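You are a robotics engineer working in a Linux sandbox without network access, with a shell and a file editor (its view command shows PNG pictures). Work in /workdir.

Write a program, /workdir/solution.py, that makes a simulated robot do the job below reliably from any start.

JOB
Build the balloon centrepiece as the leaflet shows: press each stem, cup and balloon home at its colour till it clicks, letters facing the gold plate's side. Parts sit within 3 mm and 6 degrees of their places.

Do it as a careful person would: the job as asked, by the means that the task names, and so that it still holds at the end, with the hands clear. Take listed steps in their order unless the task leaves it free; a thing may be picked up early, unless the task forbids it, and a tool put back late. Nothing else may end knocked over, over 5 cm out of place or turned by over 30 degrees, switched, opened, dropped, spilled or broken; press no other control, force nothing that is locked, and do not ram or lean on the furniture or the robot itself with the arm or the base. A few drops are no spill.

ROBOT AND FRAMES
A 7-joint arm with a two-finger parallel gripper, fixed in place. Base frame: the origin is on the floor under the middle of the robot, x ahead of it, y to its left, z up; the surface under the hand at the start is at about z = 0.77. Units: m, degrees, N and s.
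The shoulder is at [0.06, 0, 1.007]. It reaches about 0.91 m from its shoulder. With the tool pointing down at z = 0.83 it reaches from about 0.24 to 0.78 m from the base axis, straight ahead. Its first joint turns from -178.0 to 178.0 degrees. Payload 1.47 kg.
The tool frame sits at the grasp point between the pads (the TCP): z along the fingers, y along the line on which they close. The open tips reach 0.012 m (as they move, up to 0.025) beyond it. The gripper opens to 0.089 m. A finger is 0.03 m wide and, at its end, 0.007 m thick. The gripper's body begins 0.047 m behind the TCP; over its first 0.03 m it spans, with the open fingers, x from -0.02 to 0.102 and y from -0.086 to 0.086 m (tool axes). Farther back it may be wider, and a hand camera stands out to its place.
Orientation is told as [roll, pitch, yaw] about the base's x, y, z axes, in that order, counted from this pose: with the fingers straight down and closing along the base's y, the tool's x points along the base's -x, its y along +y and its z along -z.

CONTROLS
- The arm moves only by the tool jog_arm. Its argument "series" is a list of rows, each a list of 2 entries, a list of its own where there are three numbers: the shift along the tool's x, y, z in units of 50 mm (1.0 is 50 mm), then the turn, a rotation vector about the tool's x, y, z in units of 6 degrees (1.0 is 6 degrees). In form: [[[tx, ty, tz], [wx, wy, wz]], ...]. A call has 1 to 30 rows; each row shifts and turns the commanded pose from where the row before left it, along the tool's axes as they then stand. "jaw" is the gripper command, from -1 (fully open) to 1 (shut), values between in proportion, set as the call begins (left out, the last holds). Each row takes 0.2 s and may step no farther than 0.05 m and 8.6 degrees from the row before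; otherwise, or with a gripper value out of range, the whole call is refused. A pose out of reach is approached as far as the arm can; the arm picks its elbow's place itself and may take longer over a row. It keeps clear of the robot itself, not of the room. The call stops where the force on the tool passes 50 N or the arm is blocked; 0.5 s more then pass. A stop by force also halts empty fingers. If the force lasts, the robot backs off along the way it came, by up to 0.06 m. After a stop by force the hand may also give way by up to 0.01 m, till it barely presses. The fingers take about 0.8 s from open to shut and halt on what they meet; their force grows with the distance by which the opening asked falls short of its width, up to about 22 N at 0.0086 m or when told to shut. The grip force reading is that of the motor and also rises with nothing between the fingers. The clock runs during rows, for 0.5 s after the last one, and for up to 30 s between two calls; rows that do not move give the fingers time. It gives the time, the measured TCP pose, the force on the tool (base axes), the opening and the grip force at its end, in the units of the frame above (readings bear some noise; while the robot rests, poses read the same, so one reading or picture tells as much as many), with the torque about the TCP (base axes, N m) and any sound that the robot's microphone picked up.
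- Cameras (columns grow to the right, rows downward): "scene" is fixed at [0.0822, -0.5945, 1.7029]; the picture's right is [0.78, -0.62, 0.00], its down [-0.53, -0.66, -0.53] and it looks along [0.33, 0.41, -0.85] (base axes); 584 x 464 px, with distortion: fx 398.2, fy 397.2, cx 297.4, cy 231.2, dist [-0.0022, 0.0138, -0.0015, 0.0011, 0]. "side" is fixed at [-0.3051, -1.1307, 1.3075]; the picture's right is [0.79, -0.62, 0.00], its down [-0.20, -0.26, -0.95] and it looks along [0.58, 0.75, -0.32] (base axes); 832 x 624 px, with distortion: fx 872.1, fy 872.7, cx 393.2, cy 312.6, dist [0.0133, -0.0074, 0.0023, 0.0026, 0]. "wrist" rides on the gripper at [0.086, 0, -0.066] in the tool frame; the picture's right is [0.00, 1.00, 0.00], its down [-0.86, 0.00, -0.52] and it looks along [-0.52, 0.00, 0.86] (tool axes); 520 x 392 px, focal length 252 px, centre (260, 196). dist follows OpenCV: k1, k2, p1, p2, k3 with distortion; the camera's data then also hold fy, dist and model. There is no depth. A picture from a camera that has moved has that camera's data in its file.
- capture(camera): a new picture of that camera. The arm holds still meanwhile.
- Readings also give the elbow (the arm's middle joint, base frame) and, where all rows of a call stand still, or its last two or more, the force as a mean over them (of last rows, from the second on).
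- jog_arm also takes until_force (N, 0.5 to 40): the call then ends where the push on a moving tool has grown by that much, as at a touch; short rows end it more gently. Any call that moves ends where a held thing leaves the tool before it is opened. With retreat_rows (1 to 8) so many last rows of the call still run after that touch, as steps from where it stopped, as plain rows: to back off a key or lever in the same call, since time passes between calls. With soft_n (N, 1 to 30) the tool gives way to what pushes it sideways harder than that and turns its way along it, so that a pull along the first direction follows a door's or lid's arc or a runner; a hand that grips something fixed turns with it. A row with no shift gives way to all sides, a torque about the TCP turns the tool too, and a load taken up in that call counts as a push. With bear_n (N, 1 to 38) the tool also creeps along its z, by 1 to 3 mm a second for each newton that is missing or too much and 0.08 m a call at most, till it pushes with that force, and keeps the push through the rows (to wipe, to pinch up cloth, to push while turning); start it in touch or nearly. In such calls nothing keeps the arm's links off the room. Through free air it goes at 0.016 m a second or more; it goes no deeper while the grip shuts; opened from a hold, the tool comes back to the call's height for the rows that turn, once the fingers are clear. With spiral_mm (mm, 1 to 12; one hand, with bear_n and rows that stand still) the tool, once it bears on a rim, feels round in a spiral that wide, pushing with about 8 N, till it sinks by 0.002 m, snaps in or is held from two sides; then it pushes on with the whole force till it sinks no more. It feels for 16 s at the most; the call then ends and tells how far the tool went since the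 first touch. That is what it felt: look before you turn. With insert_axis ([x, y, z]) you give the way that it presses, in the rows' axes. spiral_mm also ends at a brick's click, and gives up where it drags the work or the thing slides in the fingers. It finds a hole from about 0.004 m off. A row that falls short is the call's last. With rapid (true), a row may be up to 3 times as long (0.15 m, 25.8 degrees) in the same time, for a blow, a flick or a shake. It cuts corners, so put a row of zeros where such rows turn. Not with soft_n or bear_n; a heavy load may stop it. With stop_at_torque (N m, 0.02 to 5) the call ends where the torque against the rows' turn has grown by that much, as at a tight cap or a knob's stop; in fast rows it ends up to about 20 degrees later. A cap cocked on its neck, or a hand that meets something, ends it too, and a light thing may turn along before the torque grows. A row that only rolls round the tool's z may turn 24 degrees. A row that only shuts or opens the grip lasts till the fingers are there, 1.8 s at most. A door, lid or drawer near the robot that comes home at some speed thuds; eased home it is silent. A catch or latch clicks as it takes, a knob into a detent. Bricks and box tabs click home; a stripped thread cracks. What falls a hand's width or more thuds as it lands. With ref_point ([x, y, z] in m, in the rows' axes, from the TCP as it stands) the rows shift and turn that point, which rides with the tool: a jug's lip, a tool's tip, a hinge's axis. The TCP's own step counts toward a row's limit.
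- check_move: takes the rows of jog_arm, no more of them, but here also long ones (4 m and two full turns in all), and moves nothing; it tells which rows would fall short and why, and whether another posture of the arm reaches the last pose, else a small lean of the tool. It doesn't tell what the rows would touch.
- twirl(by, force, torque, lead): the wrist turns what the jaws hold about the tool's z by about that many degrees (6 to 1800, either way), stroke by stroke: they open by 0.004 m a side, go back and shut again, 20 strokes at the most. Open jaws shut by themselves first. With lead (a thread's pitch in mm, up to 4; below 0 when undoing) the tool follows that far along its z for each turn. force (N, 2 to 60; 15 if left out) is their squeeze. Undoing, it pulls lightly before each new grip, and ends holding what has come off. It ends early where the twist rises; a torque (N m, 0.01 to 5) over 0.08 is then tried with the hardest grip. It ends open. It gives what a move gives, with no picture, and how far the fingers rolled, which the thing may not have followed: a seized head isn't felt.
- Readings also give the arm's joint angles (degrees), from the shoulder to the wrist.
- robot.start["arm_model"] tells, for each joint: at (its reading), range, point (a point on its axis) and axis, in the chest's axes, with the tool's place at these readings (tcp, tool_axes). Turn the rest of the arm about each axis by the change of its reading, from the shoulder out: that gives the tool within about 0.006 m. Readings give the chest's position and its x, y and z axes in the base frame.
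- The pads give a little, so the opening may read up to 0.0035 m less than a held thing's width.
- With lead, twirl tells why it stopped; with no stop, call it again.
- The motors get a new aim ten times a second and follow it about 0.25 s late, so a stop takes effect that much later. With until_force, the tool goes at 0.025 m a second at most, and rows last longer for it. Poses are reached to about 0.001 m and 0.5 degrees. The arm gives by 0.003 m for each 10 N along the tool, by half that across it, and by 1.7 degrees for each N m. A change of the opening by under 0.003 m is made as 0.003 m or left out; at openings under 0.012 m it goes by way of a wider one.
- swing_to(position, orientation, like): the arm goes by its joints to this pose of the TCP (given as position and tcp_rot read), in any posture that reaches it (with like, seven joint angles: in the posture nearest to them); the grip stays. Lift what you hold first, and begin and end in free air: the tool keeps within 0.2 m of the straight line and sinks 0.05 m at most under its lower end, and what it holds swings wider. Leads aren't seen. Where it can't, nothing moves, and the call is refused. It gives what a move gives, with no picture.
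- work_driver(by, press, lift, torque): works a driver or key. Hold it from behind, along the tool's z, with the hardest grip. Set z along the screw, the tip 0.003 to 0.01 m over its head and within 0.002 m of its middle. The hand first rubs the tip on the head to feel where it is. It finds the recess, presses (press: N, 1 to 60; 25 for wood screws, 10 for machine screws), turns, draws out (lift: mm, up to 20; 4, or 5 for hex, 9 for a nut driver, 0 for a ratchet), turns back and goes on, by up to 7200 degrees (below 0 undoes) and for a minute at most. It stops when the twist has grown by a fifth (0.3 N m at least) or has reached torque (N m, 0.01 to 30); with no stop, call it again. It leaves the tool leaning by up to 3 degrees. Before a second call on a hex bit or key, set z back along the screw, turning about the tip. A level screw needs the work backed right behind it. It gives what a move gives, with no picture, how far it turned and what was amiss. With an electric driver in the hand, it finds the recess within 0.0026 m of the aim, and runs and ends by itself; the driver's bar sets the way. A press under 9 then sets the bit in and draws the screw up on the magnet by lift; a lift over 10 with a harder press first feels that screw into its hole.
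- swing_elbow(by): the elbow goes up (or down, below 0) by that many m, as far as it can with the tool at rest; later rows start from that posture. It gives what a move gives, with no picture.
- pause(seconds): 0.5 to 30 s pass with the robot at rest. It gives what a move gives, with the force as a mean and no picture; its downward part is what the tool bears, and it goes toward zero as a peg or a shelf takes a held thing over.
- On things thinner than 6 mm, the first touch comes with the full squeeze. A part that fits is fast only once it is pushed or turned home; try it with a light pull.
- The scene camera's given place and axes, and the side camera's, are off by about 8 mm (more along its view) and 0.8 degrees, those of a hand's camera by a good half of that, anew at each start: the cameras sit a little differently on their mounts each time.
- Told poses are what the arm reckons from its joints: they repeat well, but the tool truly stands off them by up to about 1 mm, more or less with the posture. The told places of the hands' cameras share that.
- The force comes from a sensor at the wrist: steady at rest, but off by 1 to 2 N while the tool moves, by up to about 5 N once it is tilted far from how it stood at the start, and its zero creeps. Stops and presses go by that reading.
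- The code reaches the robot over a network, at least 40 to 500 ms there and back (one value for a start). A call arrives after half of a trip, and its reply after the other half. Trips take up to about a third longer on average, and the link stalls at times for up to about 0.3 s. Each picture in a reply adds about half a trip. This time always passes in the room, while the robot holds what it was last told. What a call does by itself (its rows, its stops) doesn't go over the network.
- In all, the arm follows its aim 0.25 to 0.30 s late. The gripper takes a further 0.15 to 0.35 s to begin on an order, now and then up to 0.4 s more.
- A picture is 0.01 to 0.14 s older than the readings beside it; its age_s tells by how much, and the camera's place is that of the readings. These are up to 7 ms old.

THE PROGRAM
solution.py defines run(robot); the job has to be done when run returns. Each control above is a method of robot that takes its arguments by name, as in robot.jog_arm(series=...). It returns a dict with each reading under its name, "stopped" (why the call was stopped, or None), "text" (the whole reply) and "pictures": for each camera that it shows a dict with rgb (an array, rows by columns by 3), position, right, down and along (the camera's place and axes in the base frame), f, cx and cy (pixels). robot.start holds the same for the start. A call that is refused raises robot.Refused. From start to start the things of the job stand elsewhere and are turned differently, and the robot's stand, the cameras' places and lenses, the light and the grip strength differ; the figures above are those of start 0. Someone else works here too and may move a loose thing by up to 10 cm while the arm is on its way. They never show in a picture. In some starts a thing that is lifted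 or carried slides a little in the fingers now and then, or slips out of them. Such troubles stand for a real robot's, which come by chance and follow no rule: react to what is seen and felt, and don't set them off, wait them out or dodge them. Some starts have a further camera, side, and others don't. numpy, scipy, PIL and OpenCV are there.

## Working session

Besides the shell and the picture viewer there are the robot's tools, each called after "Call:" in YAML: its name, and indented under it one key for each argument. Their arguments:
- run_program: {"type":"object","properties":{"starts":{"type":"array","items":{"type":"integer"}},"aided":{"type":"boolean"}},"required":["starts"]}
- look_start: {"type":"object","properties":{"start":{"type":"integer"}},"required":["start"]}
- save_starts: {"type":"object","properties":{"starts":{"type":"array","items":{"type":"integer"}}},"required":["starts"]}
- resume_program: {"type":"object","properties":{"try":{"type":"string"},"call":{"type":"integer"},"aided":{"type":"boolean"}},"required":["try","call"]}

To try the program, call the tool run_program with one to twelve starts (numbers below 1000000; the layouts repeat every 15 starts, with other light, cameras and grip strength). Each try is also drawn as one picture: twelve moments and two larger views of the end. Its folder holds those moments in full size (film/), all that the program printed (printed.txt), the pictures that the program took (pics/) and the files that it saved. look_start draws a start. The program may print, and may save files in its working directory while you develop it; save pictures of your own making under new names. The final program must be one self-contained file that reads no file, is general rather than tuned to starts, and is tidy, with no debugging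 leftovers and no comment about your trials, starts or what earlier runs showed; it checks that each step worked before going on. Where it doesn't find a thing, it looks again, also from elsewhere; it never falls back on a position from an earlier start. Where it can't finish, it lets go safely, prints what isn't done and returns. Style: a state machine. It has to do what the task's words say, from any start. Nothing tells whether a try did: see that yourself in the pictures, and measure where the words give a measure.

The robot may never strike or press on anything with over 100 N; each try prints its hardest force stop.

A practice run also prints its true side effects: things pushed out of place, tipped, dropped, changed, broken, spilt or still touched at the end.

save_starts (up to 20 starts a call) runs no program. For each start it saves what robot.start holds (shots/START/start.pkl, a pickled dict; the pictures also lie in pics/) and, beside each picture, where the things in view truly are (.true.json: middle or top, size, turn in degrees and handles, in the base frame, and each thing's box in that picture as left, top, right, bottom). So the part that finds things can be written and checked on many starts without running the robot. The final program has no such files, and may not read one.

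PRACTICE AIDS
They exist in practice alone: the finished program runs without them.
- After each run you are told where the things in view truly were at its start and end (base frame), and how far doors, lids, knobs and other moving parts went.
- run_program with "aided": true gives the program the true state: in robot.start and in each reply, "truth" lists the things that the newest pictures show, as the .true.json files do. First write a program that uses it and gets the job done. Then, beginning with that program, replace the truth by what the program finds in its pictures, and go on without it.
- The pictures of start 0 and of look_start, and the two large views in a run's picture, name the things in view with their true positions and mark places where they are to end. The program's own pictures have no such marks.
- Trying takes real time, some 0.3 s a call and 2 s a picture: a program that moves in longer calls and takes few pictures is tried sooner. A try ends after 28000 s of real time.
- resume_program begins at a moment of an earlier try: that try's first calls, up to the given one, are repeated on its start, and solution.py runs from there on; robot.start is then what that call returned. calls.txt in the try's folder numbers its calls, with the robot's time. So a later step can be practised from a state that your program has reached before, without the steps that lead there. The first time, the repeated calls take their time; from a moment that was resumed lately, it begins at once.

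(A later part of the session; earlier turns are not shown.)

```bash
cd /workdir && cat src/40_find.py devlog.py
```

```text
# ---------------------------------------------------------------------------------------------------
# Finding the weight and the loose parts
# ---------------------------------------------------------------------------------------------------

def nearest_views(views, point, count):
    """The views that show a point from closest by."""
    pixels = [view.project(point[None]) for view in views]
    seeing = [view for view, at in zip(views, pixels) if view.inside(at, 12)[0]
              and np.any(view.labels_at(at + circle(4)[:, :2] * 6) != DARK)
              and (point - view.pose[:3, 3]) @ view.pose[:3, 2] > 0.03]
    return sorted(seeing, key=lambda view: norm(view.pose[:3, 3] - point))[:count]


def spot_weight(views, top):
    """A rough pose of the weight, from coloured spots on white that stand in the discs' row; or None."""
    low, step, size = np.array([0.1, -0.8, top]), 3 * MM, (300, 530)
    radii = norm(grid(*[np.arange(-10, 11)] * 2), axis=1).reshape(21, 21) * step
    disc, ring = (np.float32(mask / mask.sum()) for mask in (radii < 0.012, (radii > 0.019) & (radii < 0.03)))
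    spots = np.zeros((5, *size), np.float32)
    for view in views:
        label = view.level(view.label, low, step, size, DARK)
        white = cv2.filter2D(np.float32(label == WHITE), -1, ring)
        spots = np.maximum(spots, [cv2.filter2D(np.float32(label == colour), -1, disc) * white for colour in range(5)])
    spots = [cv2.blur(cv2.dilate(spot, np.ones((3, 3))), (3, 3)) for spot in spots]
    best = (1.6, None)
    for T in turn(UP, np.arange(180) * 2 * DEG):
        cells = np.rint(moved(T, np.array([hole(colour) for colour in range(5)]))[:, :2] / step).astype(int)
        score = sum(np.roll(spot, -cell, (0, 1)) for spot, cell in zip(spots, cells))
        if score.max() > best[0]:
            best = (score.max(), shift(low + np.r_[np.unravel_index(score.argmax(), size), 0] * step) @ T)
    return best[1]


def balance_white(camera, weight, views):
    """Sets the white balance by the weight's top, which is a slightly warm white."""
    points = moved(weight, grid(np.linspace(-0.17, 0.17, 30), [-0.026, 0.026], [0]))
    seen = []
    for view in views:
        pixels = view.project(points)
        at = pixels[view.labels_at(pixels) == WHITE].astype(int)
        seen.append(view.raw[at[:, 1], at[:, 0]])
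    seen = np.vstack(seen)
    if len(seen) > 40:
        white = np.median(seen, 0)
        camera.gains = (np.array([1.04, 1.01, 0.95]) * white.mean() / white).astype(np.float32)
        for view in views:
            view.classify()


def unexplained(view, room, known):
    """A view's labels without the discs, the leaflet's print and the parts whose poses are known."""
    view = view.without(known)
    board, half = room.tall_things[0]
    view.blank_out(moved(board, grid(np.linspace(-1, 1, 9), [-1], np.linspace(-0.8, 1, 9)) * half))
    for corners, colour in DISCS.pieces:
        view.blank_out(moved(room.weight, corners), colour)
    return view.label


def colour_shares(views, labels, low, size, step):
    """For each colour and each cell of a grid, the share of the views that show that colour there."""
    hits, blank = np.zeros((5, *size), np.uint8), np.zeros(size, np.uint8)
    for view, label in zip(views, labels):
        laid = np.stack([view.level(label, low + UP * k * step, step, size, DARK) for k in range(size[2])], -1)
        blank += (laid == OTHER) * np.uint8(2) + (laid == WHITE)
        for colour in range(5):
            hits[colour] += laid == colour
    return [(seen > 1) * seen / (seen + blank * np.float32(0.5) + np.float32(0.5)) for seen in hits]


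def clumps(part, share, low, step, room):
    """Groups of places where the part's middle may be."""
    cells = np.argwhere(share > 0.45)
    cells = cells[room.is_free(low + cells * step)]
    places = low + cells * step
    filled = ndimage.uniform_filter(share, {Kind.BALLOON: 9, Kind.CUP: 4, Kind.STEM: 2}[part.kind])[tuple(cells.T)]
    radius = 0.024 if part.kind is Kind.CUP else part.top * 1.1
    for _ in range(6):
        if filled.max(initial=0) < 0.33:
            return
        near = norm(places - places[filled.argmax()], axis=1) < radius
        group = places[near & (filled > 0.6 * filled.max())]
        yield group[np.random.default_rng(0).permutation(len(group))[:200]]
        filled = np.where(near, 0, filled)


def rough_poses(part, places, views, count):
    """The few distinct poses, with the middle at one of these places, whose extent best fits the colour."""
    axes = np.vstack([UP, directions(120), circle(60 if part.kind is Kind.STEM else 24)])
    frames = aimed(axes, [0.3, 0.5, 0.8])
    if part.kind is Kind.BALLOON:
        frames = frames[axes[:, 2] >= 0] @ turn(EX, np.pi / 2)
        corners, margin = directions(200) * LENS, 4 * MM
    else:
        corners, margin = part.corners[::2] - part.middle, 2.5 * MM
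    spine = moved(frames, np.outer(np.linspace(-0.8, 0.8, 5) * corners[:, 2].max(), UP))
    corners, centre = moved(frames, corners), places.mean(0)
    weights = np.r_[np.full(12, 1 / 12), np.full(12, -1 / 12), np.full(5, 0.15)].astype(np.float32)
    scores = np.zeros((len(places), len(frames)))
    for view in views:
        outward = circle(12) @ aimed(centre - view.pose[:3, 3], [0.3, 0.5, 0.8])[:3, :3].T
        extremes = np.take_along_axis(corners, (corners @ outward.T).argmax(1)[..., None], 1)
        probes = np.concatenate([extremes - outward * margin, extremes + outward * margin, spine], 1)
        around = view.project(centre + probes.reshape(-1, 3)) - view.project(centre[None])
        pixels = view.project(places).astype(np.float32)[:, None] + around.astype(np.float32)
        own = np.where(view.label == part.colour, 1, 0.3 * ((view.label < WHITE) | (view.label == DARK)))
        seen = cv2.remap(cv2.blur(own.astype(np.float32), (3, 3)), pixels, None, cv2.INTER_LINEAR, borderValue=0.3)
        scores += seen.reshape(scores.shape + (-1,)) @ weights / (len(views) + 0.5)
    column = 1 if part.kind is Kind.BALLOON else 2
    chosen = []
    while len(chosen) < count and scores.max() > 0.3:
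        place, frame = np.unravel_index(scores.argmax(), scores.shape)
        chosen.append((scores.max(), shift(places[place]) @ frames[frame] @ shift(-part.middle), views))
        alike = frames[:, :3, column] @ frames[frame, :3, column]
        alike = alike if part.kind is Kind.CUP else np.abs(alike)
        scores[np.ix_(norm(places - places[place], axis=1) < 0.012, alike > 0.85)] = 0
    return chosen


def turned_by_letter(shape, T, views):
    """A balloon's pose, turned in its own plane till its letter and peg lie where the views show white."""
    edges, _, beyond = shape.letter
    peg = np.outer([-0.050, -0.054, -0.058, -0.062], UP)
    poses = T @ turn(EY, np.arange(90) * 4 * DEG)
    scores = np.zeros(len(poses))
    for view in views:
        def white(points):
            return view.labels_at(view.project(moved(poses, points))) == WHITE

        eyes = moved(inverse(poses), view.pose[None, :3, 3])
        weights = np.maximum(facing(edges, eyes) - 0.2, 0)
        scores += np.sum(weights * (1.0 * white(edges * 2.5 - beyond * 1.5) - white(beyond * 1.5 - edges * 0.5)), 1)
        scores += np.sum(white(peg) & ~white(peg + EX * 0.008) & ~white(peg - EX * 0.008), 1) * 1.5
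    return poses[scores.argmax()]


def fit_from_rough(part, T, views):
    """Fits a part from a rough pose, also the other way up: (pose, covariance, matched share)."""
    loose, quick = spread(8 * MM, 0.5), (1, 1, 0.6, 0.3, 0)
    if part.kind is Kind.BALLOON:
        T = fit(Shape([], part.colour), T, loose, views, 10 * MM, quick)[0]
        standing = abs(T[2, 1]) < 0.25 and T[2, 3] > views[0].camera.room.table + 0.064
        T = aimed(UP, T[:3, 1], T[:3, 3]) if standing else turned_by_letter(part.shape, T, views)
        return fit(part.shape, T, loose, views, 4 * MM)
    first = fit(part.shape, T, loose, views, 7 * MM)
    second = fit(part.shape, part.flipped(first[0]), loose, views, 6 * MM)
    return max(first, second, key=lambda result: result[2])


def resting(part, T, covariance, views, room):
    """Refits a part that is known roughly, as standing straight if it nearly is: (pose, covariance, share)."""
    if T[2, 2] > np.cos(12 * DEG):
        T = aimed(UP, T[:3, 1], T[:3, 3])
        free = np.diag([1, 1, 1, 0, 0, 1])
        covariance = free @ covariance @ free + spread(0, 0.5 * DEG)
    T, covariance, share = fit(part.shape, T, covariance, views, 4 * MM, (1, 1, 0.6, 0.3, 0, 0))
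    return room.settled(part, T), covariance, share


def find_parts(parts, known, views, low, high, room):
    """Looks for parts in a box over the table, large ones first; gives the fit of each one that is found."""
    step, found = 4 * MM, {}
    size = np.ceil((high - low) / step).astype(int)
    for kind in sorted({part.kind for part in parts}, key=lambda kind: -kind.value):
        poses = [(part, part.pose) for part in known] + [(part, result[0]) for part, result in found.items()]
        shares = colour_shares(views, [unexplained(view, room, poses) for view in views], low, size, step)
        for part in (part for part in parts if part.kind is kind):
            guesses = []
            for places in clumps(part, shares[part.colour], low, step, room):
                near = nearest_views(views, places.mean(0), 6)
                guesses += rough_poses(part, places, near, 4) if len(near) > 1 else []
            best = (None, None, 0.55)
            for rank, (_, T, near) in enumerate(sorted(guesses, key=lambda guess: -guess[0])[:7]):
                result = fit_from_rough(part, T, near)
                if result[2] > best[2] and room.can_hold(part, result[0]):
                    best = found[part] = result
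                if best[2] > 0.86 - 0.04 * rank:
                    break
            if part in found:
                near = nearest_views(views, best[0][:3, 3], 6)
                found[part] = resting(part, best[0], spread(3 * MM, 10 * DEG), near, room)
    return found



# ---- development logging (never part of the final build)
import pickle as _pk, time as _tm, traceback as _tb, builtins as _bi
_L = open('log.txt', 'w'); _S = {'n': 0, 'truth': {}, 'job': None, 't0': _tm.process_time(), 'call': 0}
np.set_printoptions(precision=1, suppress=True, linewidth=250)
def _log(*a): _L.write(' '.join(map(str, a)) + '\n'); _L.flush()
def print(*a):
    _log('##', *a)
    if 'is home' not in str(a[0]): _bi.print(*a)
_NM = {Kind.STEM: 'balloon stem', Kind.CUP: 'balloon cup', Kind.BALLOON: 'foil balloon'}; _OFF = {Kind.STEM: 0, Kind.CUP: .018, Kind.BALLOON: .012}
def _err(p, T=None):
    T = p.pose if T is None else T; t = _S['truth'].get(f'{COLOURS[p.colour]} {_NM[p.kind]}')
    if T is None: return 'lost'
    if t is None: return ''
    return f"err{(T[:3,3]-T[:3,2]*_OFF[p.kind]-t['centre'])*1e3} tilt {np.arccos(min(1,T[2,2]))/DEG:.1f}/{t['tilt']}"
def _wrap(cls, name, after):
    f = getattr(cls, name)
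    def g(self, *a, **k):
        r = f(self, *a, **k); after(self, r, *a, **k); return r
    setattr(cls, name, g)
def _read(self, r, reply):
    _S['time'] = reply['time_s']; _S['call'] += 1
    if reply.get('heard'): _log('     heard', reply['heard'])
_wrap(Hand, 'read', _read)
_wrap(Hand, 'glide', lambda s, r, *t, **k: _log(f"   glide c{_S['call']-1} miss{(s.pose[:3,3]-t[-1][:3,3])*1e3} F{s.force} w{s.width*1e3:.1f}", k.get('until_force', ''), (s.stopped or '')[:60]))
def _sw(s, r, T, q):
    if np.abs(s.joints - q).max() > 3 * DEG or norm(s.pose[:3, 3] - T[:3, 3]) > .002: _log('   swing', np.degrees(q), np.degrees(s.joints - q), (s.pose[:3, 3] - T[:3, 3]) * 1e3)
_wrap(Hand, 'swing', _sw)
_wrap(Hand, 'jaws', lambda s, r, w: _log(f'   jaws {w*1e3:.1f} -> {s.width*1e3:.1f} F{s.force}'))
def _picture(self):
    o = self.robot.capture(camera='wrist'); _S['call'] += 1; _S['n'] += 1; j = _S['job']
    _S['truth'] = {**_S['truth'], **{t['name']: t for t in o.get('truth', [])}}
    o['pose'] = self.pose; o['width'] = j.bulk()[0]; o['mount'] = j.camera.mount; o['gains'] = j.camera.gains; o['room'] = dict(j.room.__dict__, solid=None, screens=None)
    o['parts'] = [(p.pose, p.covariance, p.mounted) for p in j.parts]; o['grasp'] = j.grasp and dict(j.grasp.__dict__); o['part'] = j.part and j.parts.index(j.part); o['joints'] = self.joints
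    _pk.dump(o, open(f"v{_S['n']:03d}.pkl", 'wb')); _log(f"   v{_S['n']:03d} c{_S['call']-1}")
    return o['pictures']['wrist']
Hand.picture = _picture
_fit = fit
def fit(*a, **k):
    r = _fit(*a, **k); _S['share'] = r[2]; _S.setdefault('shares', []).append(round(float(r[2]), 2)); return r
def _fw(s, r, *a):
    t = _S['truth'].get('balloon weight'); W = s.room.weight
    _log(f"  weight {r} share {_S['share']:.2f} at {W[:3,3]*1e3} yaw {np.arctan2(W[1,0],W[0,0])/DEG:.1f}", t and (t['centre'], t['yaw']))
_wrap(Worker, 'fit_weight', _fw)
_wrap(Worker, 'recheck', lambda s, r, p, v: (p is s.part or not r) and _log(f"  recheck {p.name} {r} {_S['share']:.2f}", _err(p)))
_wrap(Worker, 'measure_set', lambda s, r, p, v: _log(f"  set {p.name} {_S['share']:.2f} off{(inverse(s.room.weight@p.home)@p.pose)[:3,3]*1e3} yaw {yaw_of(p,s.room.weight)/DEG:.1f}", _err(p)))
_lih = Worker.look_in_hand
def _lih2(s, v):
    g = s.grasp; _S['shares'] = []; e = _err(s.part, s.hand.pose @ inverse(g.tool)); r = _lih(s, v); d = offset(inverse(g.tool) @ g.contact, inverse(s.grasp.tool) @ g.contact)
    _log(f"  inhand {_S['shares']} shift{d[:3]*1e3} turn{d[3:]/DEG} before {e} after", _err(s.part)); return r
Worker.look_in_hand = _lih2
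_fp = find_parts
def find_parts(parts, *a):
    r = _fp(parts, *a)
    for p in parts: _log('  found', p.name, '--' if p not in r else f'{r[p][2]:.2f} {r[p][0][:3,3]*1e3} {_err(p, r[p][0])}')
    return r
def _nm(s, m, *a):
    if m.part:
        g = m.grasp; ac = lambda x: np.arccos(np.clip(x, -1, 1)) / DEG
        _log(f"  move {m.part.name} direct={m.direct} c{m.cost:.1f} w{g.width*1e3:.0f} phi{ac(-g.tool[2,2]):.0f} psi{90-ac(g.tool[2,1]):.0f} pick{ac(-(m.rest@g.tool)[2,2]):.0f} cam{'+' if g.tool[2,0]>0 else '-'} parttilt{ac(m.rest[2,2]):.0f}")
_wrap(Planner, 'next_move', _nm)
def _state(name):
    f = getattr(Job, name)
    def g(self):
        _S['job'] = self; _log(f"{name.upper()} {self.part.name if self.part and name != 'choose' else ''} t{_S['time']:.0f} cpu{_tm.process_time()-_S['t0']:.0f}")
        try: r = f(self)
        except (Setback, self.hand.robot.Refused): raise
        except Exception: _log(_tb.format_exc()); raise
        if name == 'survey': _log('  mount', offset(np.eye(4), self.camera.mount) * [1e3, 1e3, 1e3, 57.3, 57.3, 57.3], 'table', round(self.room.table, 4), 'bounds', np.array([self.room.front, self.room.back, self.room.right, self.room.left]) * 1e3, len(self.room.tall_things))
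        return r
    setattr(Job, name, g)
for _s in State:
    if _s is not State.DONE: _state(_s.name.lower())
```

Call:
run_program:
  starts: [0]
  aided: true

```text
start 0: the program ran to its end; ended at 936 s after 486 calls; force stops 0; side effects: none; picture: runs/013_start0/film.png
truly, at the start (base frame, m): balloon weight middle [0.504, -0.076, 0.787], turned -86.0 degrees; pink balloon stem middle [0.407, 0.281, 0.785], turned 34.0 degrees; orange balloon stem middle [0.457, 0.17, 0.831], turned -90.0 degrees; teal balloon stem middle [0.457, 0.33, 0.853], turned -90.0 degrees; purple balloon stem middle [0.457, 0.25, 0.831], turned -90.0 degrees; blue balloon stem middle [0.513, 0.21, 0.777], turned 161.0 degrees; pink balloon cup middle [0.367, 0.21, 0.796], turned -90.0 degrees; orange balloon cup middle [0.305, 0.357, 0.78], turned 154.0 degrees; teal balloon cup middle [0.374, 0.139, 0.786], turned -104.0 degrees; purple balloon cup middle [0.367, 0.29, 0.796], turned -90.0 degrees; blue balloon cup middle [0.367, 0.25, 0.796], turned -90.0 degrees; pink foil balloon middle [0.548, -0.457, 0.793], turned 130.0 degrees; orange foil balloon middle [0.366, -0.512, 0.79], turned -8.0 degrees; teal foil balloon middle [0.641, -0.453, 0.788], turned 23.0 degrees; purple foil balloon middle [0.341, -0.267, 0.788], turned -147.0 degrees; blue foil balloon middle [0.41, -0.394, 0.832], turned -87.0 degrees
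truly, at the end (base frame, m): balloon weight middle [0.504, -0.076, 0.787], turned -86.0 degrees; pink balloon stem middle [0.494, 0.079, 0.817], turned 92.0 degrees; orange balloon stem middle [0.499, 0.002, 0.839], turned -106.0 degrees; teal balloon stem middle [0.504, -0.076, 0.862], turned -139.0 degrees; purple balloon stem middle [0.509, -0.154, 0.839], turned -138.0 degrees; blue balloon stem middle [0.516, -0.222, 0.81], turned 179.0 degrees; pink balloon cup middle [0.367, 0.21, 0.796], turned -90.0 degrees; orange balloon cup middle [0.305, 0.357, 0.78], turned 154.0 degrees; teal balloon cup middle [0.374, 0.139, 0.786], turned -107.0 degrees; purple balloon cup middle [0.367, 0.29, 0.796], turned -90.0 degrees; blue balloon cup middle [0.367, 0.25, 0.796], turned -90.0 degrees; pink foil balloon middle [0.548, -0.457, 0.793], turned 130.0 degrees; orange foil balloon middle [0.366, -0.512, 0.79], turned -8.0 degrees; teal foil balloon middle [0.641, -0.453, 0.788], turned 23.0 degrees; purple foil balloon middle [0.341, -0.267, 0.788], turned -147.0 degrees; blue foil balloon middle [0.41, -0.394, 0.832], turned -87.0 degrees
seat: it found no way there; nothing moved
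seat: it found no way there; nothing moved
seat: it found no way there; nothing moved
seat: it found no way there; nothing moved
seat: it found no way there; nothing moved
seat: it found no way there; nothing moved
seat: it found no way there; nothing moved
seat: it found no way there; nothing moved
press: the blue stem has not clicked
find: the blue stem is not to be found
Not done: blue stem, pink cup, orange cup, teal cup, purple cup, blue cup, pink balloon, orange balloon, teal balloon, purple balloon, blue balloon
```

```bash
cd /workdir && wc runs/013_start0/log.txt && head -150 runs/013_start0/log.txt | cut -c1-200
```

```text
  470  4120 23199 runs/013_start0/log.txt
SURVEY  t0 cpu0
   glide c1 miss[0.1 0.  0. ] F[ 0.2 -0.1 -0.1] w88.9  
   swing [ 44.1  -6.5   2.1  99.8 -14.1  80.9 -68.9] [-6.8 -0.2  6.3  0.3  0.7 -0.4 -0.4] [-0.1 -0.2  0.2]
   swing [ 50.3  -8.    3.8 102.4 -28.2  74.1   3.9] [-6.4 -0.1  6.   0.   0.8 -0.1 -0.2] [-0.4 -0.1  0.6]
   swing [ 54.1 -11.4   2.  118.1 -43.4  54.8  76.1] [-3.4  0.   3.   0.   0.7 -0.3 -0.3] [ 0.2  0.  -0.4]
   v001 c5
   v002 c7
   v003 c9
   v004 c11
   swing [-59.6   0.   -1.4 113.9   6.1  58.1  70.9] [ 8.9 -0.  -9.1  0.1  0.4 -0.2 -0.2] [-0.2 -0.5 -0.5]
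   v005 c14
   v006 c16
   swing [-41.5  -8.6   1.9 123.9  -2.3  54.4 -15.7] [ 4.2 -0.  -3.9 -0.  -0.8 -0.   0.4] [ 0.5 -0.1  0.2]
   swing [-35.9  -5.1   0.1 120.5  -4.9  54.  -78. ] [ 4.8 -0.  -4.6 -0.2 -0.6  0.2  0.2] [0.2 0.  0.4]
   v007 c21
   v008 c23
   v009 c25
   swing [ -31.1   -0.1    1.1  109.    29.1   84.6 -127.8] [-4.5 -0.1  4.4  0.2  0.2 -0.  -0. ] [-0.3  0.5  0.1]
   v010 c27
   v011 c29
   swing [ -4.6  -2.4   2.5 118.9 -18.5  65.3  95.8] [-5.5 -0.1  5.6  0.2  0.2 -0.2 -0.2] [-0.1  0.4  0.2]
   v012 c33
   swing [  6.5   4.2   5.7 104.9 -27.2  86.9 105.3] [-9.   0.1  9.5 -0.2 -0.6  0.4  0.2] [0.4 0.1 0.7]
   v013 c36
   v014 c39
   v015 c41
   v016 c46
   v017 c48
  weight True share 0.73 at [506.7 -79.  803.8] yaw -86.2 ([0.504, -0.076, 0.787], -86.0)
  found pink stem 0.89 [407.  280.6 784.7] err[ 0.  -0.4 -0.3] tilt 94.9/94
  found orange stem 0.95 [457.1 169.  830.6] err[ 0.1 -1.  -0.4] tilt 0.0/0
  found teal stem 0.96 [457.4 329.2 852.5] err[ 0.4 -0.8 -0.5] tilt 0.1/0
  found purple stem 0.97 [457.2 249.1 830.4] err[ 0.2 -0.9 -0.6] tilt 0.1/0
  found blue stem 0.98 [512.9 208.9 776.4] err[-0.1 -1.1 -0.6] tilt 93.7/94
  found pink cup 0.87 [367.6 209.5 813.7] err[ 0.5 -0.5 -0.3] tilt 0.3/0
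  found orange cup 0.94 [311.6 372.  784. ] err[-0.2 -1.3  1.1] tilt 80.5/81
  found teal cup 0.91 [369.4 120.2 783.9] err[-0.3 -1.4 -0.7] tilt 94.5/95
  found purple cup 0.91 [367.4 289.  813.7] err[ 0.4 -1.  -0.3] tilt 0.1/0
  found blue cup 0.83 [367.5 249.1 813.7] err[ 0.5 -0.9 -0.3] tilt 0.1/0
  found pink balloon 0.89 [ 556.6 -450.2  791.3] err[-0.2 -0.9  1. ] tilt 102.8/103
  found orange balloon 0.73 [ 364.7 -524.   789.6] err[ 0.2 -0.2  1. ] tilt 97.0/96
  found teal balloon 0.89 [ 645.  -464.3  788. ] err[-0.7 -0.2  0.3] tilt 91.2/90
  found purple balloon 0.87 [ 347.6 -277.3  791. ] err[ 0.  -0.5  0.5] tilt 77.7/78
  found blue balloon 0.82 [ 409.6 -394.8  843.6] err[-0.5 -0.9 -0.4] tilt 0.4/0
  mount [ 3.9  0.1 12.1 -0.6  0.   0.4] table 0.7695 bounds [ 277.5  795.  -530.   453.5] 6
CHOOSE  t81 cpu18
FIND orange balloon t81 cpu18
   swing [ -41.3    7.4   -0.7  113.3   54.4   82.8 -100.6] [ 4.  -0.  -4.3  0.   0.4  0.4 -0.3] [ 0.2 -0.2 -0.3]
   v018 c52
   swing [-106.1   33.7    5.6  114.3   76.4   84.4 -165.8] [ 2.7 -0.3 -3.2  0.1  1.   1.3 -0.2] [-0.2  0.5  0.4]
   v019 c54
  found orange balloon 0.70 [ 362.5 -524.2  790.7] err[-1.6 -0.4  1.8] tilt 95.4/96
CHOOSE  t100 cpu18
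  move orange stem direct=True c0.1 w10 phi0 psi0 pick0 cam- parttilt0
PICK orange stem t100 cpu19
   jaws 22.0 -> 22.0 F[-0.3 -0.6  0. ]
   swing [ 22.8  -3.7   1.5 128.7   0.2  55.1 -73.5] [-7.6 -0.1  7.6  0.   0.4 -0.1 -0.1] [-0.3  0.5 -0.5]
   v020 c58
  recheck orange stem True 0.97 err[ 0.1 -1.  -0.8] tilt 0.2/0
   glide c59 miss[-0.3 -0.3  0.2] F[ 0.1 -0.1  0.2] w22.0 5 
   glide c60 miss[0.5 0.6 0.3] F[ 0.1 -0.1  0. ] w22.0 5 
   glide c61 miss[-0.  -0.4 -0. ] F[0.  0.  0.1] w22.0 5 
   glide c62 miss[ 0.4 -0.7 -0.1] F[ 0.  -0.1  0. ] w22.0 4 
   jaws 0.0 -> 9.9 F[0.  0.  0.2]
   glide c64 miss[-0.2  0.  -0.4] F[ 0.1  0.  -0.2] w9.9  
SEAT orange stem t123 cpu20
   v021 c66
  inhand [0.68, 0.55, 0.65, 0.55, 0.21, 0.32, 0.52, 0.47, 0.28, 0.4, 0.28] shift[0.2 1.3 0.4] turn[ 0.2  0.2 -0. ] before err[-1.9 -1.8 -1. ] tilt 0.2/0 after err[-0.5 -1.9 -1.4] tilt 0.3/0
  weight True share 0.88 at [504.3 -76.7 803.7] yaw -86.2 ([0.504, -0.076, 0.787], -86.0)
   glide c67 miss[0.4 1.8 0.4] F[-0.1  0.   0. ] w9.9  
   glide c68 miss[0.7 0.3 0.4] F[ 0.1  0.  -0.1] w9.9  
   glide c69 miss[-0.2 -0.4 -0.7] F[0.1 0.  0.1] w9.9  
   glide c70 miss[ 0.2 -0.7  3.5] F[0.6 0.2 0.4] w9.9 3 stopped in row 21: the force on the tool changed by as much 
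   jaws 22.0 -> 21.6 F[0.  0.  0.1]
   glide c72 miss[-0.8  0.4 -0.1] F[ 0.1  0.  -0.1] w21.6  
ALIGN orange stem t140 cpu20
PRESS orange stem t140 cpu20
   jaws 0.0 -> 0.0 F[ 0.1 -0.1 -0.2]
   glide c75 miss[-0.2 -0.1 -0.4] F[0.  0.2 0. ] w0.0 5 
   glide c76 miss[-0.   0.5 -0.3] F[0.2 0.2 0. ] w0.0 5 
   glide c77 miss[0.1 0.1 0.7] F[ 0.2  0.1 -0.1] w0.0 5 
     heard snap
   glide c78 miss[ 2.9  0.6 11.5] F[-1.   0.1  1.6] w0.0 18 stopped in row 29: the force on the tool changed by as much 
   glide c79 miss[-0.1 -0.5 -0.5] F[ 0.   0.  -0.1] w0.0  
## orange stem is home
CHOOSE  t158 cpu20
  move teal stem direct=True c0.2 w10 phi0 psi0 pick0 cam- parttilt0
PICK teal stem t158 cpu21
   jaws 22.0 -> 22.0 F[ 0.  -0.1  0. ]
   swing [ 39.5  10.8   0.1 103.5  -0.1  65.8   5.1] [-4.1  0.1  4.6 -0.2 -1.2  0.3  0.6] [-0.2  0.4  0.1]
   v022 c82
  recheck teal stem True 0.96 err[ 0.1 -0.9 -0.4] tilt 0.1/0
   glide c83 miss[ 0.2  0.3 -0.2] F[-0.2  0.   0.1] w22.0 5 
   glide c84 miss[-0.4 -0.7 -0.4] F[ 0.  -0.3 -0.1] w22.0 5 
   glide c85 miss[0.  0.1 0.7] F[0. 0. 0.] w22.0 5 
   glide c86 miss[0.8 0.5 0.1] F[-0.1 -0.1  0. ] w22.0 4 
   jaws 0.0 -> 9.9 F[-0.1 -0.2  0. ]
   glide c88 miss[-0.3  0.2 -0.9] F[-0.1  0.  -0.1] w9.9  
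SEAT teal stem t178 cpu21
   swing [ -4.3   0.2  -5.7 121.    0.3  58.9   1.2] [ 8.9 -0.1 -8.8  0.4 -0.1 -0.3  0. ] [-0.6  0.  -1.4]
   v023 c91
  inhand [0.7, 0.69, 0.37, 0.36, 0.26, 0.26, 0.68, 0.36, 0.37, 0.33, 0.16] shift[-0.3  0.   0. ] turn[ 0.2  0.2 -0. ] before err[-1.2 -0.6 -2.2] tilt 0.1/0 after err[-1.4 -0.5 -2.3] tilt 0.3/0
  weight True share 0.93 at [504.1 -77.2 803.6] yaw -86.1 ([0.504, -0.076, 0.787], -86.0)
   glide c92 miss[ 0.6 -0.4  0.8] F[ 0.4 -0.4 -0.8] w9.9  
   glide c93 miss[0.1 0.9 0.2] F[ 0.1 -0.2 -0.1] w9.9  
   glide c94 miss[ 0.4 -0.6  0. ] F[ 0.   0.1 -0.3] w9.9  
   glide c95 miss[ 0.4 -0.   3.6] F[-0.2  0.2  0.5] w9.9 3 stopped in row 22: the force on the tool changed by as much 
   jaws 22.0 -> 21.6 F[ 0.   0.  -0.2]
   glide c97 miss[-0.5 -0.3  0.2] F[ 0.   0.  -0.2] w21.6  
ALIGN teal stem t198 cpu21
PRESS teal stem t198 cpu21
   jaws 0.0 -> 0.0 F[-0.1  0.  -0.1]
   glide c100 miss[0.1 0.  0.3] F[-0.3 -0.1  0. ] w0.0 5 
     heard snap
   glide c101 miss[ 2.3 -0.3 11.5] F[-0.2 -0.1  0.5] w0.0 18 stopped in row 27: the force on the tool changed by as much 
   glide c102 miss[ 1.3  0.1 -0.2] F[-0.2  0.1 -0.3] w0.0  
## teal stem is home
CHOOSE  t213 cpu22
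  move purple stem direct=True c0.1 w10 phi0 psi0 pick0 cam- parttilt0
PICK purple stem t213 cpu23
   jaws 22.0 -> 22.0 F[-0.3  0.  -0.1]
   v024 c105
  recheck blue cup False 0.42 err[ 0.5 -0.9 -0.3] tilt 0.1/0
  recheck purple stem True 0.98 err[-0.3 -0.7 -1. ] tilt 0.1/0
   glide c106 miss[0.1 1.  0.3] F[-0.1 -0.1  0.1] w22.0 5 
   glide c107 miss[ 0.4 -0.4  0.5] F[-0.1  0.1  0. ] w22.0 5 
   glide c108 miss[-0.5  0.5 -0.8] F[-0.1 -0.1  0.1] w22.0 5 
   glide c109 miss[-0.2 -1.1  0.7] F[-0.1  0.  -0.1] w22.0 4 
   jaws 0.0 -> 9.9 F[-0.2  0.4 -0.2]
   glide c111 miss[ 0.6  0.1 -0.2] F[-0.2 -0.1 -0.3] w9.9  
SEAT purple stem t232 cpu23
   v025 c114
  inhand [0.41, 0.37, 0.39, 0.4, 0.14, 0.29, 0.38, 0.35, 0.29, 0.36, 0.28] shift[0. 0. 0.] turn[0. 0. 0.] before err[-1.1 -0.5 -1.6] tilt 0.1/0 after err[-1.1 -0.5 -1.6] tilt 0.1/0
  weight True share 0.91 at [503.9 -77.  803.6] yaw -86.1 ([0.504, -0.076, 0.787], -86.0)
   glide c115 miss[ 0.6 -1.2  1.8] F[-0.3  0.1 -0.2] w9.9  
   glide c116 miss[-0.4 -0.3 -0.8] F[-0.1  0.1 -0.3] w9.9  
   glide c117 miss[0.4 0.2 0.5] F[-0.1  0.3 -0.1] w9.9  
   glide c118 miss[0.3 0.6 3.8] F[-0.3  0.2  0.5] w9.9 3 stopped in row 22: the force on the tool changed by as much 
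   jaws 22.0 -> 21.6 F[ 0.   0.  -0.1]
   glide c120 miss[-0.7 -0.7  0.5] F[-0.2  0.2 -0.4] w21.6  
ALIGN purple stem t252 cpu23
PRESS purple stem t252 cpu23
   jaws 0.0 -> 0.0 F[-0.2  0.1 -0.3]
   swing [-17.9   0.5  -1.1 113.7   0.   65.8  11. ] [ 4.7 -0.3 -4.7  0.4 -0.  -0.4  0.1] [-0.1 -0.2  0.3]
   glide c123 miss[-0.3  0.1 -0.1] F[0. 0. 0.] w0.0 5 
     heard snap
   glide c124 miss[ 2.7 -0.4 11.2] F[-2.   0.6 16.4] w0.0 18 
   glide c125 miss[ -2.6   1.2 -11.1] F[-0.1  0.  -0.1] w0.0  
## purple stem is home
CHOOSE  t268 cpu23
```

```bash
cd /workdir && sed -n 150,470p runs/013_start0/log.txt | grep -v swing | cut -c1-170 | head -230; ls runs/013_start0 | head -20; head -5 runs/013_start0/calls.txt
```

```text
CHOOSE  t268 cpu23
  move blue stem direct=False c2.5 w10 phi90 psi0 pick5 cam- parttilt95
PICK blue stem t268 cpu26
   jaws 22.0 -> 22.0 F[-0.1  0.2 -0.1]
   v026 c129
  recheck blue stem True 0.93 err[ 0.1 -0.6 -0.1] tilt 94.7/94
   glide c130 miss[-0.4 -0.6  0.3] F[0.1 0.  0. ] w22.0 5 
   glide c131 miss[-0.2  0.2  0.4] F[0. 0. 0.] w22.0 5 
   glide c132 miss[ 0.2 -0.5  0. ] F[-0.1  0.1 -0.1] w22.0 5 
   glide c133 miss[ 0.3 -0.4 -0.4] F[-0.1  0.  -0.1] w22.0 4 
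   jaws 0.0 -> 9.7 F[ 0.1 -0.1 -0.1]
   glide c135 miss[-0.3 -0.1  0.5] F[ 0.   0.1 -0.2] w9.7  
PARK blue stem t290 cpu27
   v027 c136
  inhand [0.91] shift[0.  0.5 0. ] turn[-0.   0.3  0.3] before err[-0.3 -0.7  0.4] tilt 94.7/94 after err[ 0.2 -0.7  0.4] tilt 95.0/94
   glide c138 miss[0.5 0.4 0.1] F[-0.1  0.1 -0.1] w9.7 3 
   jaws 22.0 -> 21.6 F[ 0.1  0.  -0.1]
   glide c140 miss[ 0.3  0.5 -0. ] F[-0.1  0.  -0.1] w21.6  
   jaws 88.9 -> 88.9 F[-0.1  0.2 -0.2]
   v028 c144
   v029 c148
   v030 c150
   v031 c153
  recheck blue stem True 0.91 err[ 0.2 -0.9 -0.6] tilt 93.9/94
CHOOSE  t326 cpu28
  move blue stem direct=True c1.9 w10 phi70 psi0 pick24 cam+ parttilt94
PICK blue stem t326 cpu29
   jaws 22.0 -> 22.4 F[ 0.  -0.1  0. ]
   v032 c158
  recheck blue stem True 0.91 err[ 0.4 -0.7 -0.4] tilt 92.7/94
   glide c159 miss[-0.2  0.5  0.2] F[ 0.  -0.2  0. ] w22.4 5 
   glide c160 miss[-0.2 -0.4  0. ] F[ 0.  -0.3 -0.1] w22.4 5 
   glide c161 miss[ 0.3 -0.1  0.1] F[-0.1 -0.2  0. ] w22.4 5 
   glide c162 miss[0.  0.2 0.4] F[ 0.1 -0.3  0. ] w22.4 4 
   jaws 0.0 -> 9.7 F[ 0.  -0.2  0.1]
   glide c164 miss[ 0.3  0.1 -0.4] F[ 0.  -0.2 -0.2] w9.7  
SEAT blue stem t352 cpu29
## seat: it found no way there; nothing moved
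RECOVER blue stem t354 cpu29
   glide c166 miss[0.4 1.  0.3] F[-0.1 -0.4 -0.3] w9.7 8 
SEAT blue stem t357 cpu29
## seat: it found no way there; nothing moved
RECOVER blue stem t357 cpu29
   glide c167 miss[-0.1  0.2 -0.4] F[-0.2 -0.4 -0.4] w9.7 8 
SEAT blue stem t360 cpu29
## seat: it found no way there; nothing moved
RECOVER blue stem t360 cpu29
   glide c168 miss[0.1 0.2 0. ] F[-0.2 -0.4 -0.3] w9.7 8 
PARK blue stem t363 cpu29
   v033 c169
  inhand [0.57, 0.54, 0.55, 0.55, 0.52, 0.66, 0.53, 0.54, 0.61, 0.56, 0.69] shift[-0.6  0.5  6.1] turn[ 0.  25.5  0.1] before err[ 0.2 -0.7 -0.1] tilt 78.0/79 after err[ 
   glide c172 miss[ 0.2 -1.5  1.1] F[-0.2 -0.6  0.1] w9.7 3 
   jaws 22.0 -> 22.0 F[-0.1 -0.5  0.2]
   glide c174 miss[-0.4  0.5 -0.3] F[ 0.  -0.5  0.1] w21.6  
   jaws 88.9 -> 88.9 F[ 0.  -0.4  0.3]
   v034 c177
   v035 c179
   v036 c181
   v037 c183
  recheck blue stem False 0.16 lost
  found blue stem 0.94 [ 369.5 -141.3  776.5] err[ 0.5 -0.3 -0.5] tilt 94.3/94
CHOOSE  t391 cpu31
  move pink stem direct=False c4.2 w7 phi60 psi0 pick35 cam+ parttilt95
PICK pink stem t391 cpu33
   jaws 17.0 -> 17.2 F[-0.1 -0.2 -0.5]
   v038 c187
  recheck pink cup False 0.59 err[ 0.1 -0.3 -0.3] tilt 0.1/0
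  recheck purple cup False 0.60 err[ 0.4 -0.6 -0.2] tilt 0.1/0
  recheck blue cup False 0.58 err[ 0.5 -0.9 -0.3] tilt 0.1/0
  recheck pink stem True 0.93 err[-0.1 -0.2 -0.2] tilt 93.5/94
   glide c188 miss[0.3 0.3 0.2] F[-0.1 -0.1 -0.6] w17.2 5 
   glide c189 miss[-0.3 -0.3  0.4] F[ 0.  -0.2 -0.7] w17.2 5 
   glide c190 miss[ 0.7  0.3 -0.5] F[-0.1 -0.1 -0.8] w17.2 5 
   glide c191 miss[-0.5  0.6 -0.6] F[-0.3 -0.2 -0.8] w17.2 4 
   jaws 0.0 -> 7.3 F[-0.3 -0.2 -0.5]
   glide c193 miss[ 0.5  0.4 -0.5] F[-0.3 -0.1 -0.9] w7.3  
PARK pink stem t415 cpu33
   v039 c194
  inhand [0.93] shift[0.1 0.4 0.8] turn[ 0.8 -0.2  1.4] before err[-0.6 -0.8  0.2] tilt 93.5/94 after err[ 0.6 -0.8 -0.5] tilt 93.7/94
   glide c197 miss[1.2 0.7 0.9] F[-0.1 -0.3  0. ] w6.8 3 
   jaws 17.0 -> 16.7 F[-0.1 -0.3  0. ]
   glide c199 miss[-1.  -0.1  0.3] F[ 0.  -0.3 -0.2] w16.7  
   jaws 88.9 -> 88.9 F[-0.1 -0.3 -0.1]
   v040 c203
   v041 c206
   v042 c209
   v043 c212
  recheck pink stem True 0.91 err[ 0.1 -1.3 -0.6] tilt 93.8/94
CHOOSE  t452 cpu35
  move pink stem direct=True c1.4 w10 phi80 psi0 pick14 cam+ parttilt94
PICK pink stem t452 cpu35
   jaws 22.0 -> 21.6 F[ 0.4 -0.1  0.3]
   v044 c215
  recheck pink stem True 0.91 err[-0.  -0.8 -0.5] tilt 93.1/94
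   glide c216 miss[-0.3 -0.1  0.4] F[ 0.  -0.2  0.1] w21.6 5 
   glide c217 miss[1.2 0.2 0.4] F[-0.2 -0.2  0. ] w21.6 5 
   glide c218 miss[-0.1  0.  -0.6] F[-0.1 -0.3  0. ] w21.6 5 
   glide c219 miss[-0.8 -0.2  0.7] F[ 0.  -0.3  0. ] w21.6 4 
   jaws 0.0 -> 9.7 F[ 0.  -0.2 -0.1]
   glide c221 miss[-0.7 -0.2  0.3] F[ 0.  -0.2  0. ] w9.7  
SEAT pink stem t472 cpu35
   v045 c226
  inhand [0.25, 0.26, 0.18, 0.36, 0.25, 0.35, 0.27, 0.22, 0.39, 0.24, 0.39] shift[0. 0. 0.] turn[0. 0. 0.] before err[0.3 0.1 0.3] tilt 0.2/0 after err[0.3 0.1 0.3] tilt 
  weight True share 0.85 at [504.  -76.3 803.6] yaw -86.1 ([0.504, -0.076, 0.787], -86.0)
   glide c227 miss[ 0.3 -0.8 -0.2] F[ 0.  0. -1.] w9.7  
   glide c228 miss[-0.5  0.3 -0.1] F[ 0.   0.  -0.9] w9.7  
   glide c229 miss[ 0.5 -0.4 -0.1] F[-0.1 -0.1 -0.9] w9.7  
   glide c230 miss[ 0.2 -0.5  5. ] F[0.1 0.  0.1] w9.7 3 stopped in row 20: the force on the tool changed by as much 
   jaws 22.0 -> 21.6 F[-0.1 -0.1 -0.9]
   glide c232 miss[-0.6  0.3  0.4] F[ 0.  -0.1 -0.7] w21.6  
ALIGN pink stem t497 cpu36
PRESS pink stem t497 cpu36
   jaws 0.0 -> 0.0 F[-0.1 -0.2 -0.7]
   glide c235 miss[ 0.3 -0.  -0. ] F[0.1 0.  0.1] w0.0 5 
     heard snap
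   glide c236 miss[ 2.1  0.8 11.8] F[-1.1  0.   1.4] w0.0 18 stopped in row 28: the force on the tool changed by as much 
   glide c237 miss[ 0.1  0.5 -0.4] F[ 0.  -0.1  0. ] w0.0  
## pink stem is home
CHOOSE  t514 cpu36
  move blue stem direct=False c9.4 w10 phi100 psi0 pick6 cam+ parttilt94
PICK blue stem t514 cpu37
   jaws 22.0 -> 22.0 F[ 0.  -0.1 -0.1]
   v046 c241
  recheck blue stem True 0.97 err[ 0.8 -0.1 -0.4] tilt 92.9/94
   glide c242 miss[ 0.3 -0.4 -0.1] F[ 0.3 -0.2  0.1] w22.0 5 
   glide c243 miss[ 0.4 -0.4 -0. ] F[ 0.  -0.2  0.1] w22.0 5 
   glide c244 miss[-0.2  0.4  0.3] F[ 0.  -0.2  0.2] w22.0 5 
   glide c245 miss[0.  0.3 1.3] F[ 0.  -0.2  0.1] w22.0 4 
   jaws 0.0 -> 9.9 F[0.  0.  0.2]
   glide c247 miss[-0.  -0.9  0.7] F[ 0.1 -0.2  0. ] w9.9  
PARK blue stem t534 cpu37
   v047 c248
  inhand [0.54, 0.52, 0.51, 0.53, 0.54, 0.54, 0.54, 0.55, 0.52, 0.55, 0.53] shift[0.1 0.  0.7] turn[-0.  -1.2  0.3] before err[ 0.8 -0.   0.3] tilt 92.9/94 after err[ 0.6
   glide c250 miss[1.6 0.6 0.1] F[ 0.  -0.1  0. ] w9.9 3 
   jaws 22.0 -> 22.0 F[ 0.  -0.3  0. ]
   glide c252 miss[0.3 0.4 0.1] F[-0.1 -0.2 -0.1] w22.0  
   jaws 88.9 -> 88.9 F[-0.1 -0.2  0. ]
   v048 c255
   v049 c257
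   v050 c259
   v051 c261
  recheck blue stem True 0.94 err[ 0.2 -0.5 -0.6] tilt 93.9/94
CHOOSE  t561 cpu39
  move blue stem direct=True c3.0 w10 phi70 psi0 pick24 cam+ parttilt94
PICK blue stem t561 cpu40
   jaws 22.0 -> 22.0 F[-0.3 -0.4 -0.2]
   v052 c264
  recheck blue stem True 0.94 err[-0.1 -0.3 -0.5] tilt 93.0/94
   glide c265 miss[ 0.6 -0.4  0.9] F[-0.4 -0.2  0.2] w22.0 5 
   glide c266 miss[-0.2  0.4 -0.7] F[-0.3 -0.5  0.1] w22.0 5 
   glide c267 miss[ 0.5 -0.1  0.3] F[-0.1 -0.5  0.2] w22.0 5 
   glide c268 miss[-0.1 -0.4  0.6] F[-0.1 -0.4  0.2] w22.0 4 
   jaws 0.0 -> 9.7 F[ 0.  -0.4  0.2]
   glide c270 miss[-0.1  0.1 -0.1] F[-0.1 -0.4  0.2] w9.7  
SEAT blue stem t581 cpu40
## seat: it found no way there; nothing moved
RECOVER blue stem t584 cpu40
   glide c272 miss[0.  0.7 0.2] F[-0.3 -0.4 -0.3] w9.7 8 
SEAT blue stem t586 cpu40
## seat: it found no way there; nothing moved
RECOVER blue stem t586 cpu40
   glide c273 miss[-0.2 -0.4  0.1] F[-0.2 -0.3 -0.2] w9.7 8 
SEAT blue stem t589 cpu40
## seat: it found no way there; nothing moved
RECOVER blue stem t589 cpu40
   glide c274 miss[ 0.3  0.  -0.2] F[-0.3 -0.2 -0.3] w9.7 8 
PARK blue stem t592 cpu40
   v053 c275
  inhand [0.52, 0.58, 0.59, 0.55, 0.24, 0.58, 0.42, 0.42, 0.44, 0.41, 0.58] shift[-0.6  0.4  0.1] turn[ 0. -0.  0.] before err[-0.2 -0.4 -0.3] tilt 61.1/62 after err[-0.3
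   glide c277 miss[1.  0.9 0.5] F[-0.1 -0.4  0.6] w9.7 3 
   jaws 22.0 -> 22.0 F[-0.1 -0.3  0.7]
   glide c279 miss[-0.3  0.1  0.1] F[ 0.1 -0.5  0.5] w21.6  
   jaws 88.9 -> 88.9 F[ 0.2 -0.3  0.5]
   v054 c282
   v055 c284
   v056 c286
   v057 c288
  recheck blue stem True 0.61 err[ 0.4 -1.1  0.8] tilt 90.0/94
CHOOSE  t618 cpu41
  move blue stem direct=True c3.2 w10 phi70 psi0 pick20 cam+ parttilt90
PICK blue stem t618 cpu42
   jaws 22.0 -> 22.0 F[-0.3 -0.3 -0.2]
   v058 c291
  recheck blue stem True 0.95 err[-0.4  0.  -0. ] tilt 92.8/94
   glide c292 miss[ 0.2 -0.3 -0.2] F[-0.2 -0.4  0.2] w22.0 5 
   glide c293 miss[0.1 0.1 0.3] F[-1.5  0.4  3.3] w22.4 4 stopped in row 12: the force on the tool changed by as much 
   glide c294 miss[ 0.   0.  -0.6] F[-1.2  0.4  3.2] w22.4  
   jaws 0.0 -> 9.9 F[-0.1 -0.4  0.1]
   glide c296 miss[-1.1 -0.5 -1.2] F[-0.2 -0.3  0.1] w9.9  
SEAT blue stem t636 cpu42
## seat: it found no way there; nothing moved
RECOVER blue stem t636 cpu42
   glide c297 miss[0.5 0.2 0.6] F[-0.3 -0.6  0. ] w9.9 8 
SEAT blue stem t639 cpu42
## seat: it found no way there; nothing moved
RECOVER blue stem t639 cpu42
   glide c298 miss[-0.5  0.   0.1] F[-0.3 -0.3  0.1] w9.9 8 
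SEAT blue stem t642 cpu42
   v059 c301
  inhand [0.36, 0.37, 0.31, 0.35, 0.31, 0.48, 0.38, 0.32, 0.39, 0.31, 0.52] shift[-4.5  0.8  6.5] turn[ 0.  24.2  0. ] before err[-0.4  0.2  1.1] tilt 0.2/2 after err[13.
  weight True share 0.88 at [504.2 -77.1 803.3] yaw -86.2 ([0.504, -0.076, 0.787], -86.0)
   v060 c307
  inhand [0.47, 0.45, 0.46, 0.47, 0.41, 0.04, 0.5, 0.45, 0.46, 0.44, 0.06] shift[0. 0. 0.] turn[0. 0. 0.] before err[ 3.2 10.5 -8.7] tilt 0.2/25 after err[ 3.2 10.5 -8.7]
  weight True share 0.94 at [504.5 -77.  803.5] yaw -86.1 ([0.504, -0.076, 0.787], -86.0)
   glide c308 miss[-0.2 -0.1  0.1] F[ 0.3 -0.5  0.7] w9.7  
   glide c309 miss[-0.2 -0.1  7.8] F[ 0.6 -0.3  1.4] w9.7 3 stopped in row 17: the force on the tool changed by as much 
   jaws 22.0 -> 21.6 F[ 0.2 -0.5  0.9]
   glide c311 miss[-0.4  0.3  0.1] F[ 0.2 -0.4  0.7] w21.6  
ALIGN blue stem t670 cpu43
PRESS blue stem t670 cpu43
   jaws 0.0 -> 0.0 F[ 0.4 -0.4  0.7]
   glide c314 miss[ 0.8 -0.3 -0.2] F[ 0.1 -0.3  0.2] w0.0 5 
   glide c315 miss[0.1 0.4 0.1] F[ 0.  -0.3  0.2] w0.0 5 
   glide c316 miss[-0.6 -0.5 -0. ] F[ 0.  -0.3  0.1] w0.0 5 
   glide c317 miss[ 0.2 -0.1  0.5] F[-0.1 -0.2  0. ] w0.0 18 
   glide c318 miss[-0.2 -0.3 -0.5] F[-0.1 -0.3  0.1] w0.0  
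## press: the blue stem has not clicked
RECOVER blue stem t689 cpu43
   jaws 88.9 -> 88.9 F[-0.1 -0.2  0.1]
   v061 c321
   v062 c325
   v063 c328
   v064 c330
  recheck blue stem False 0.10 lost
  found blue stem --
CHOOSE  t708 cpu44
FIND blue stem t708 cpu44
   v065 c332
   v066 c336
   v067 c340
calls.txt
film
film.png
log.txt
pics
printed.txt
solution.py
v001.pkl
v002.pkl
v003.pkl
v004.pkl
v005.pkl
v006.pkl
v007.pkl
v008.pkl
v009.pkl
v010.pkl
v011.pkl
v012.pkl
v013.pkl
1 1.4 s jog_arm
2 3.8 s swing_to
3 6.3 s swing_to
4 8.8 s swing_to
5 9.1 s capture
```

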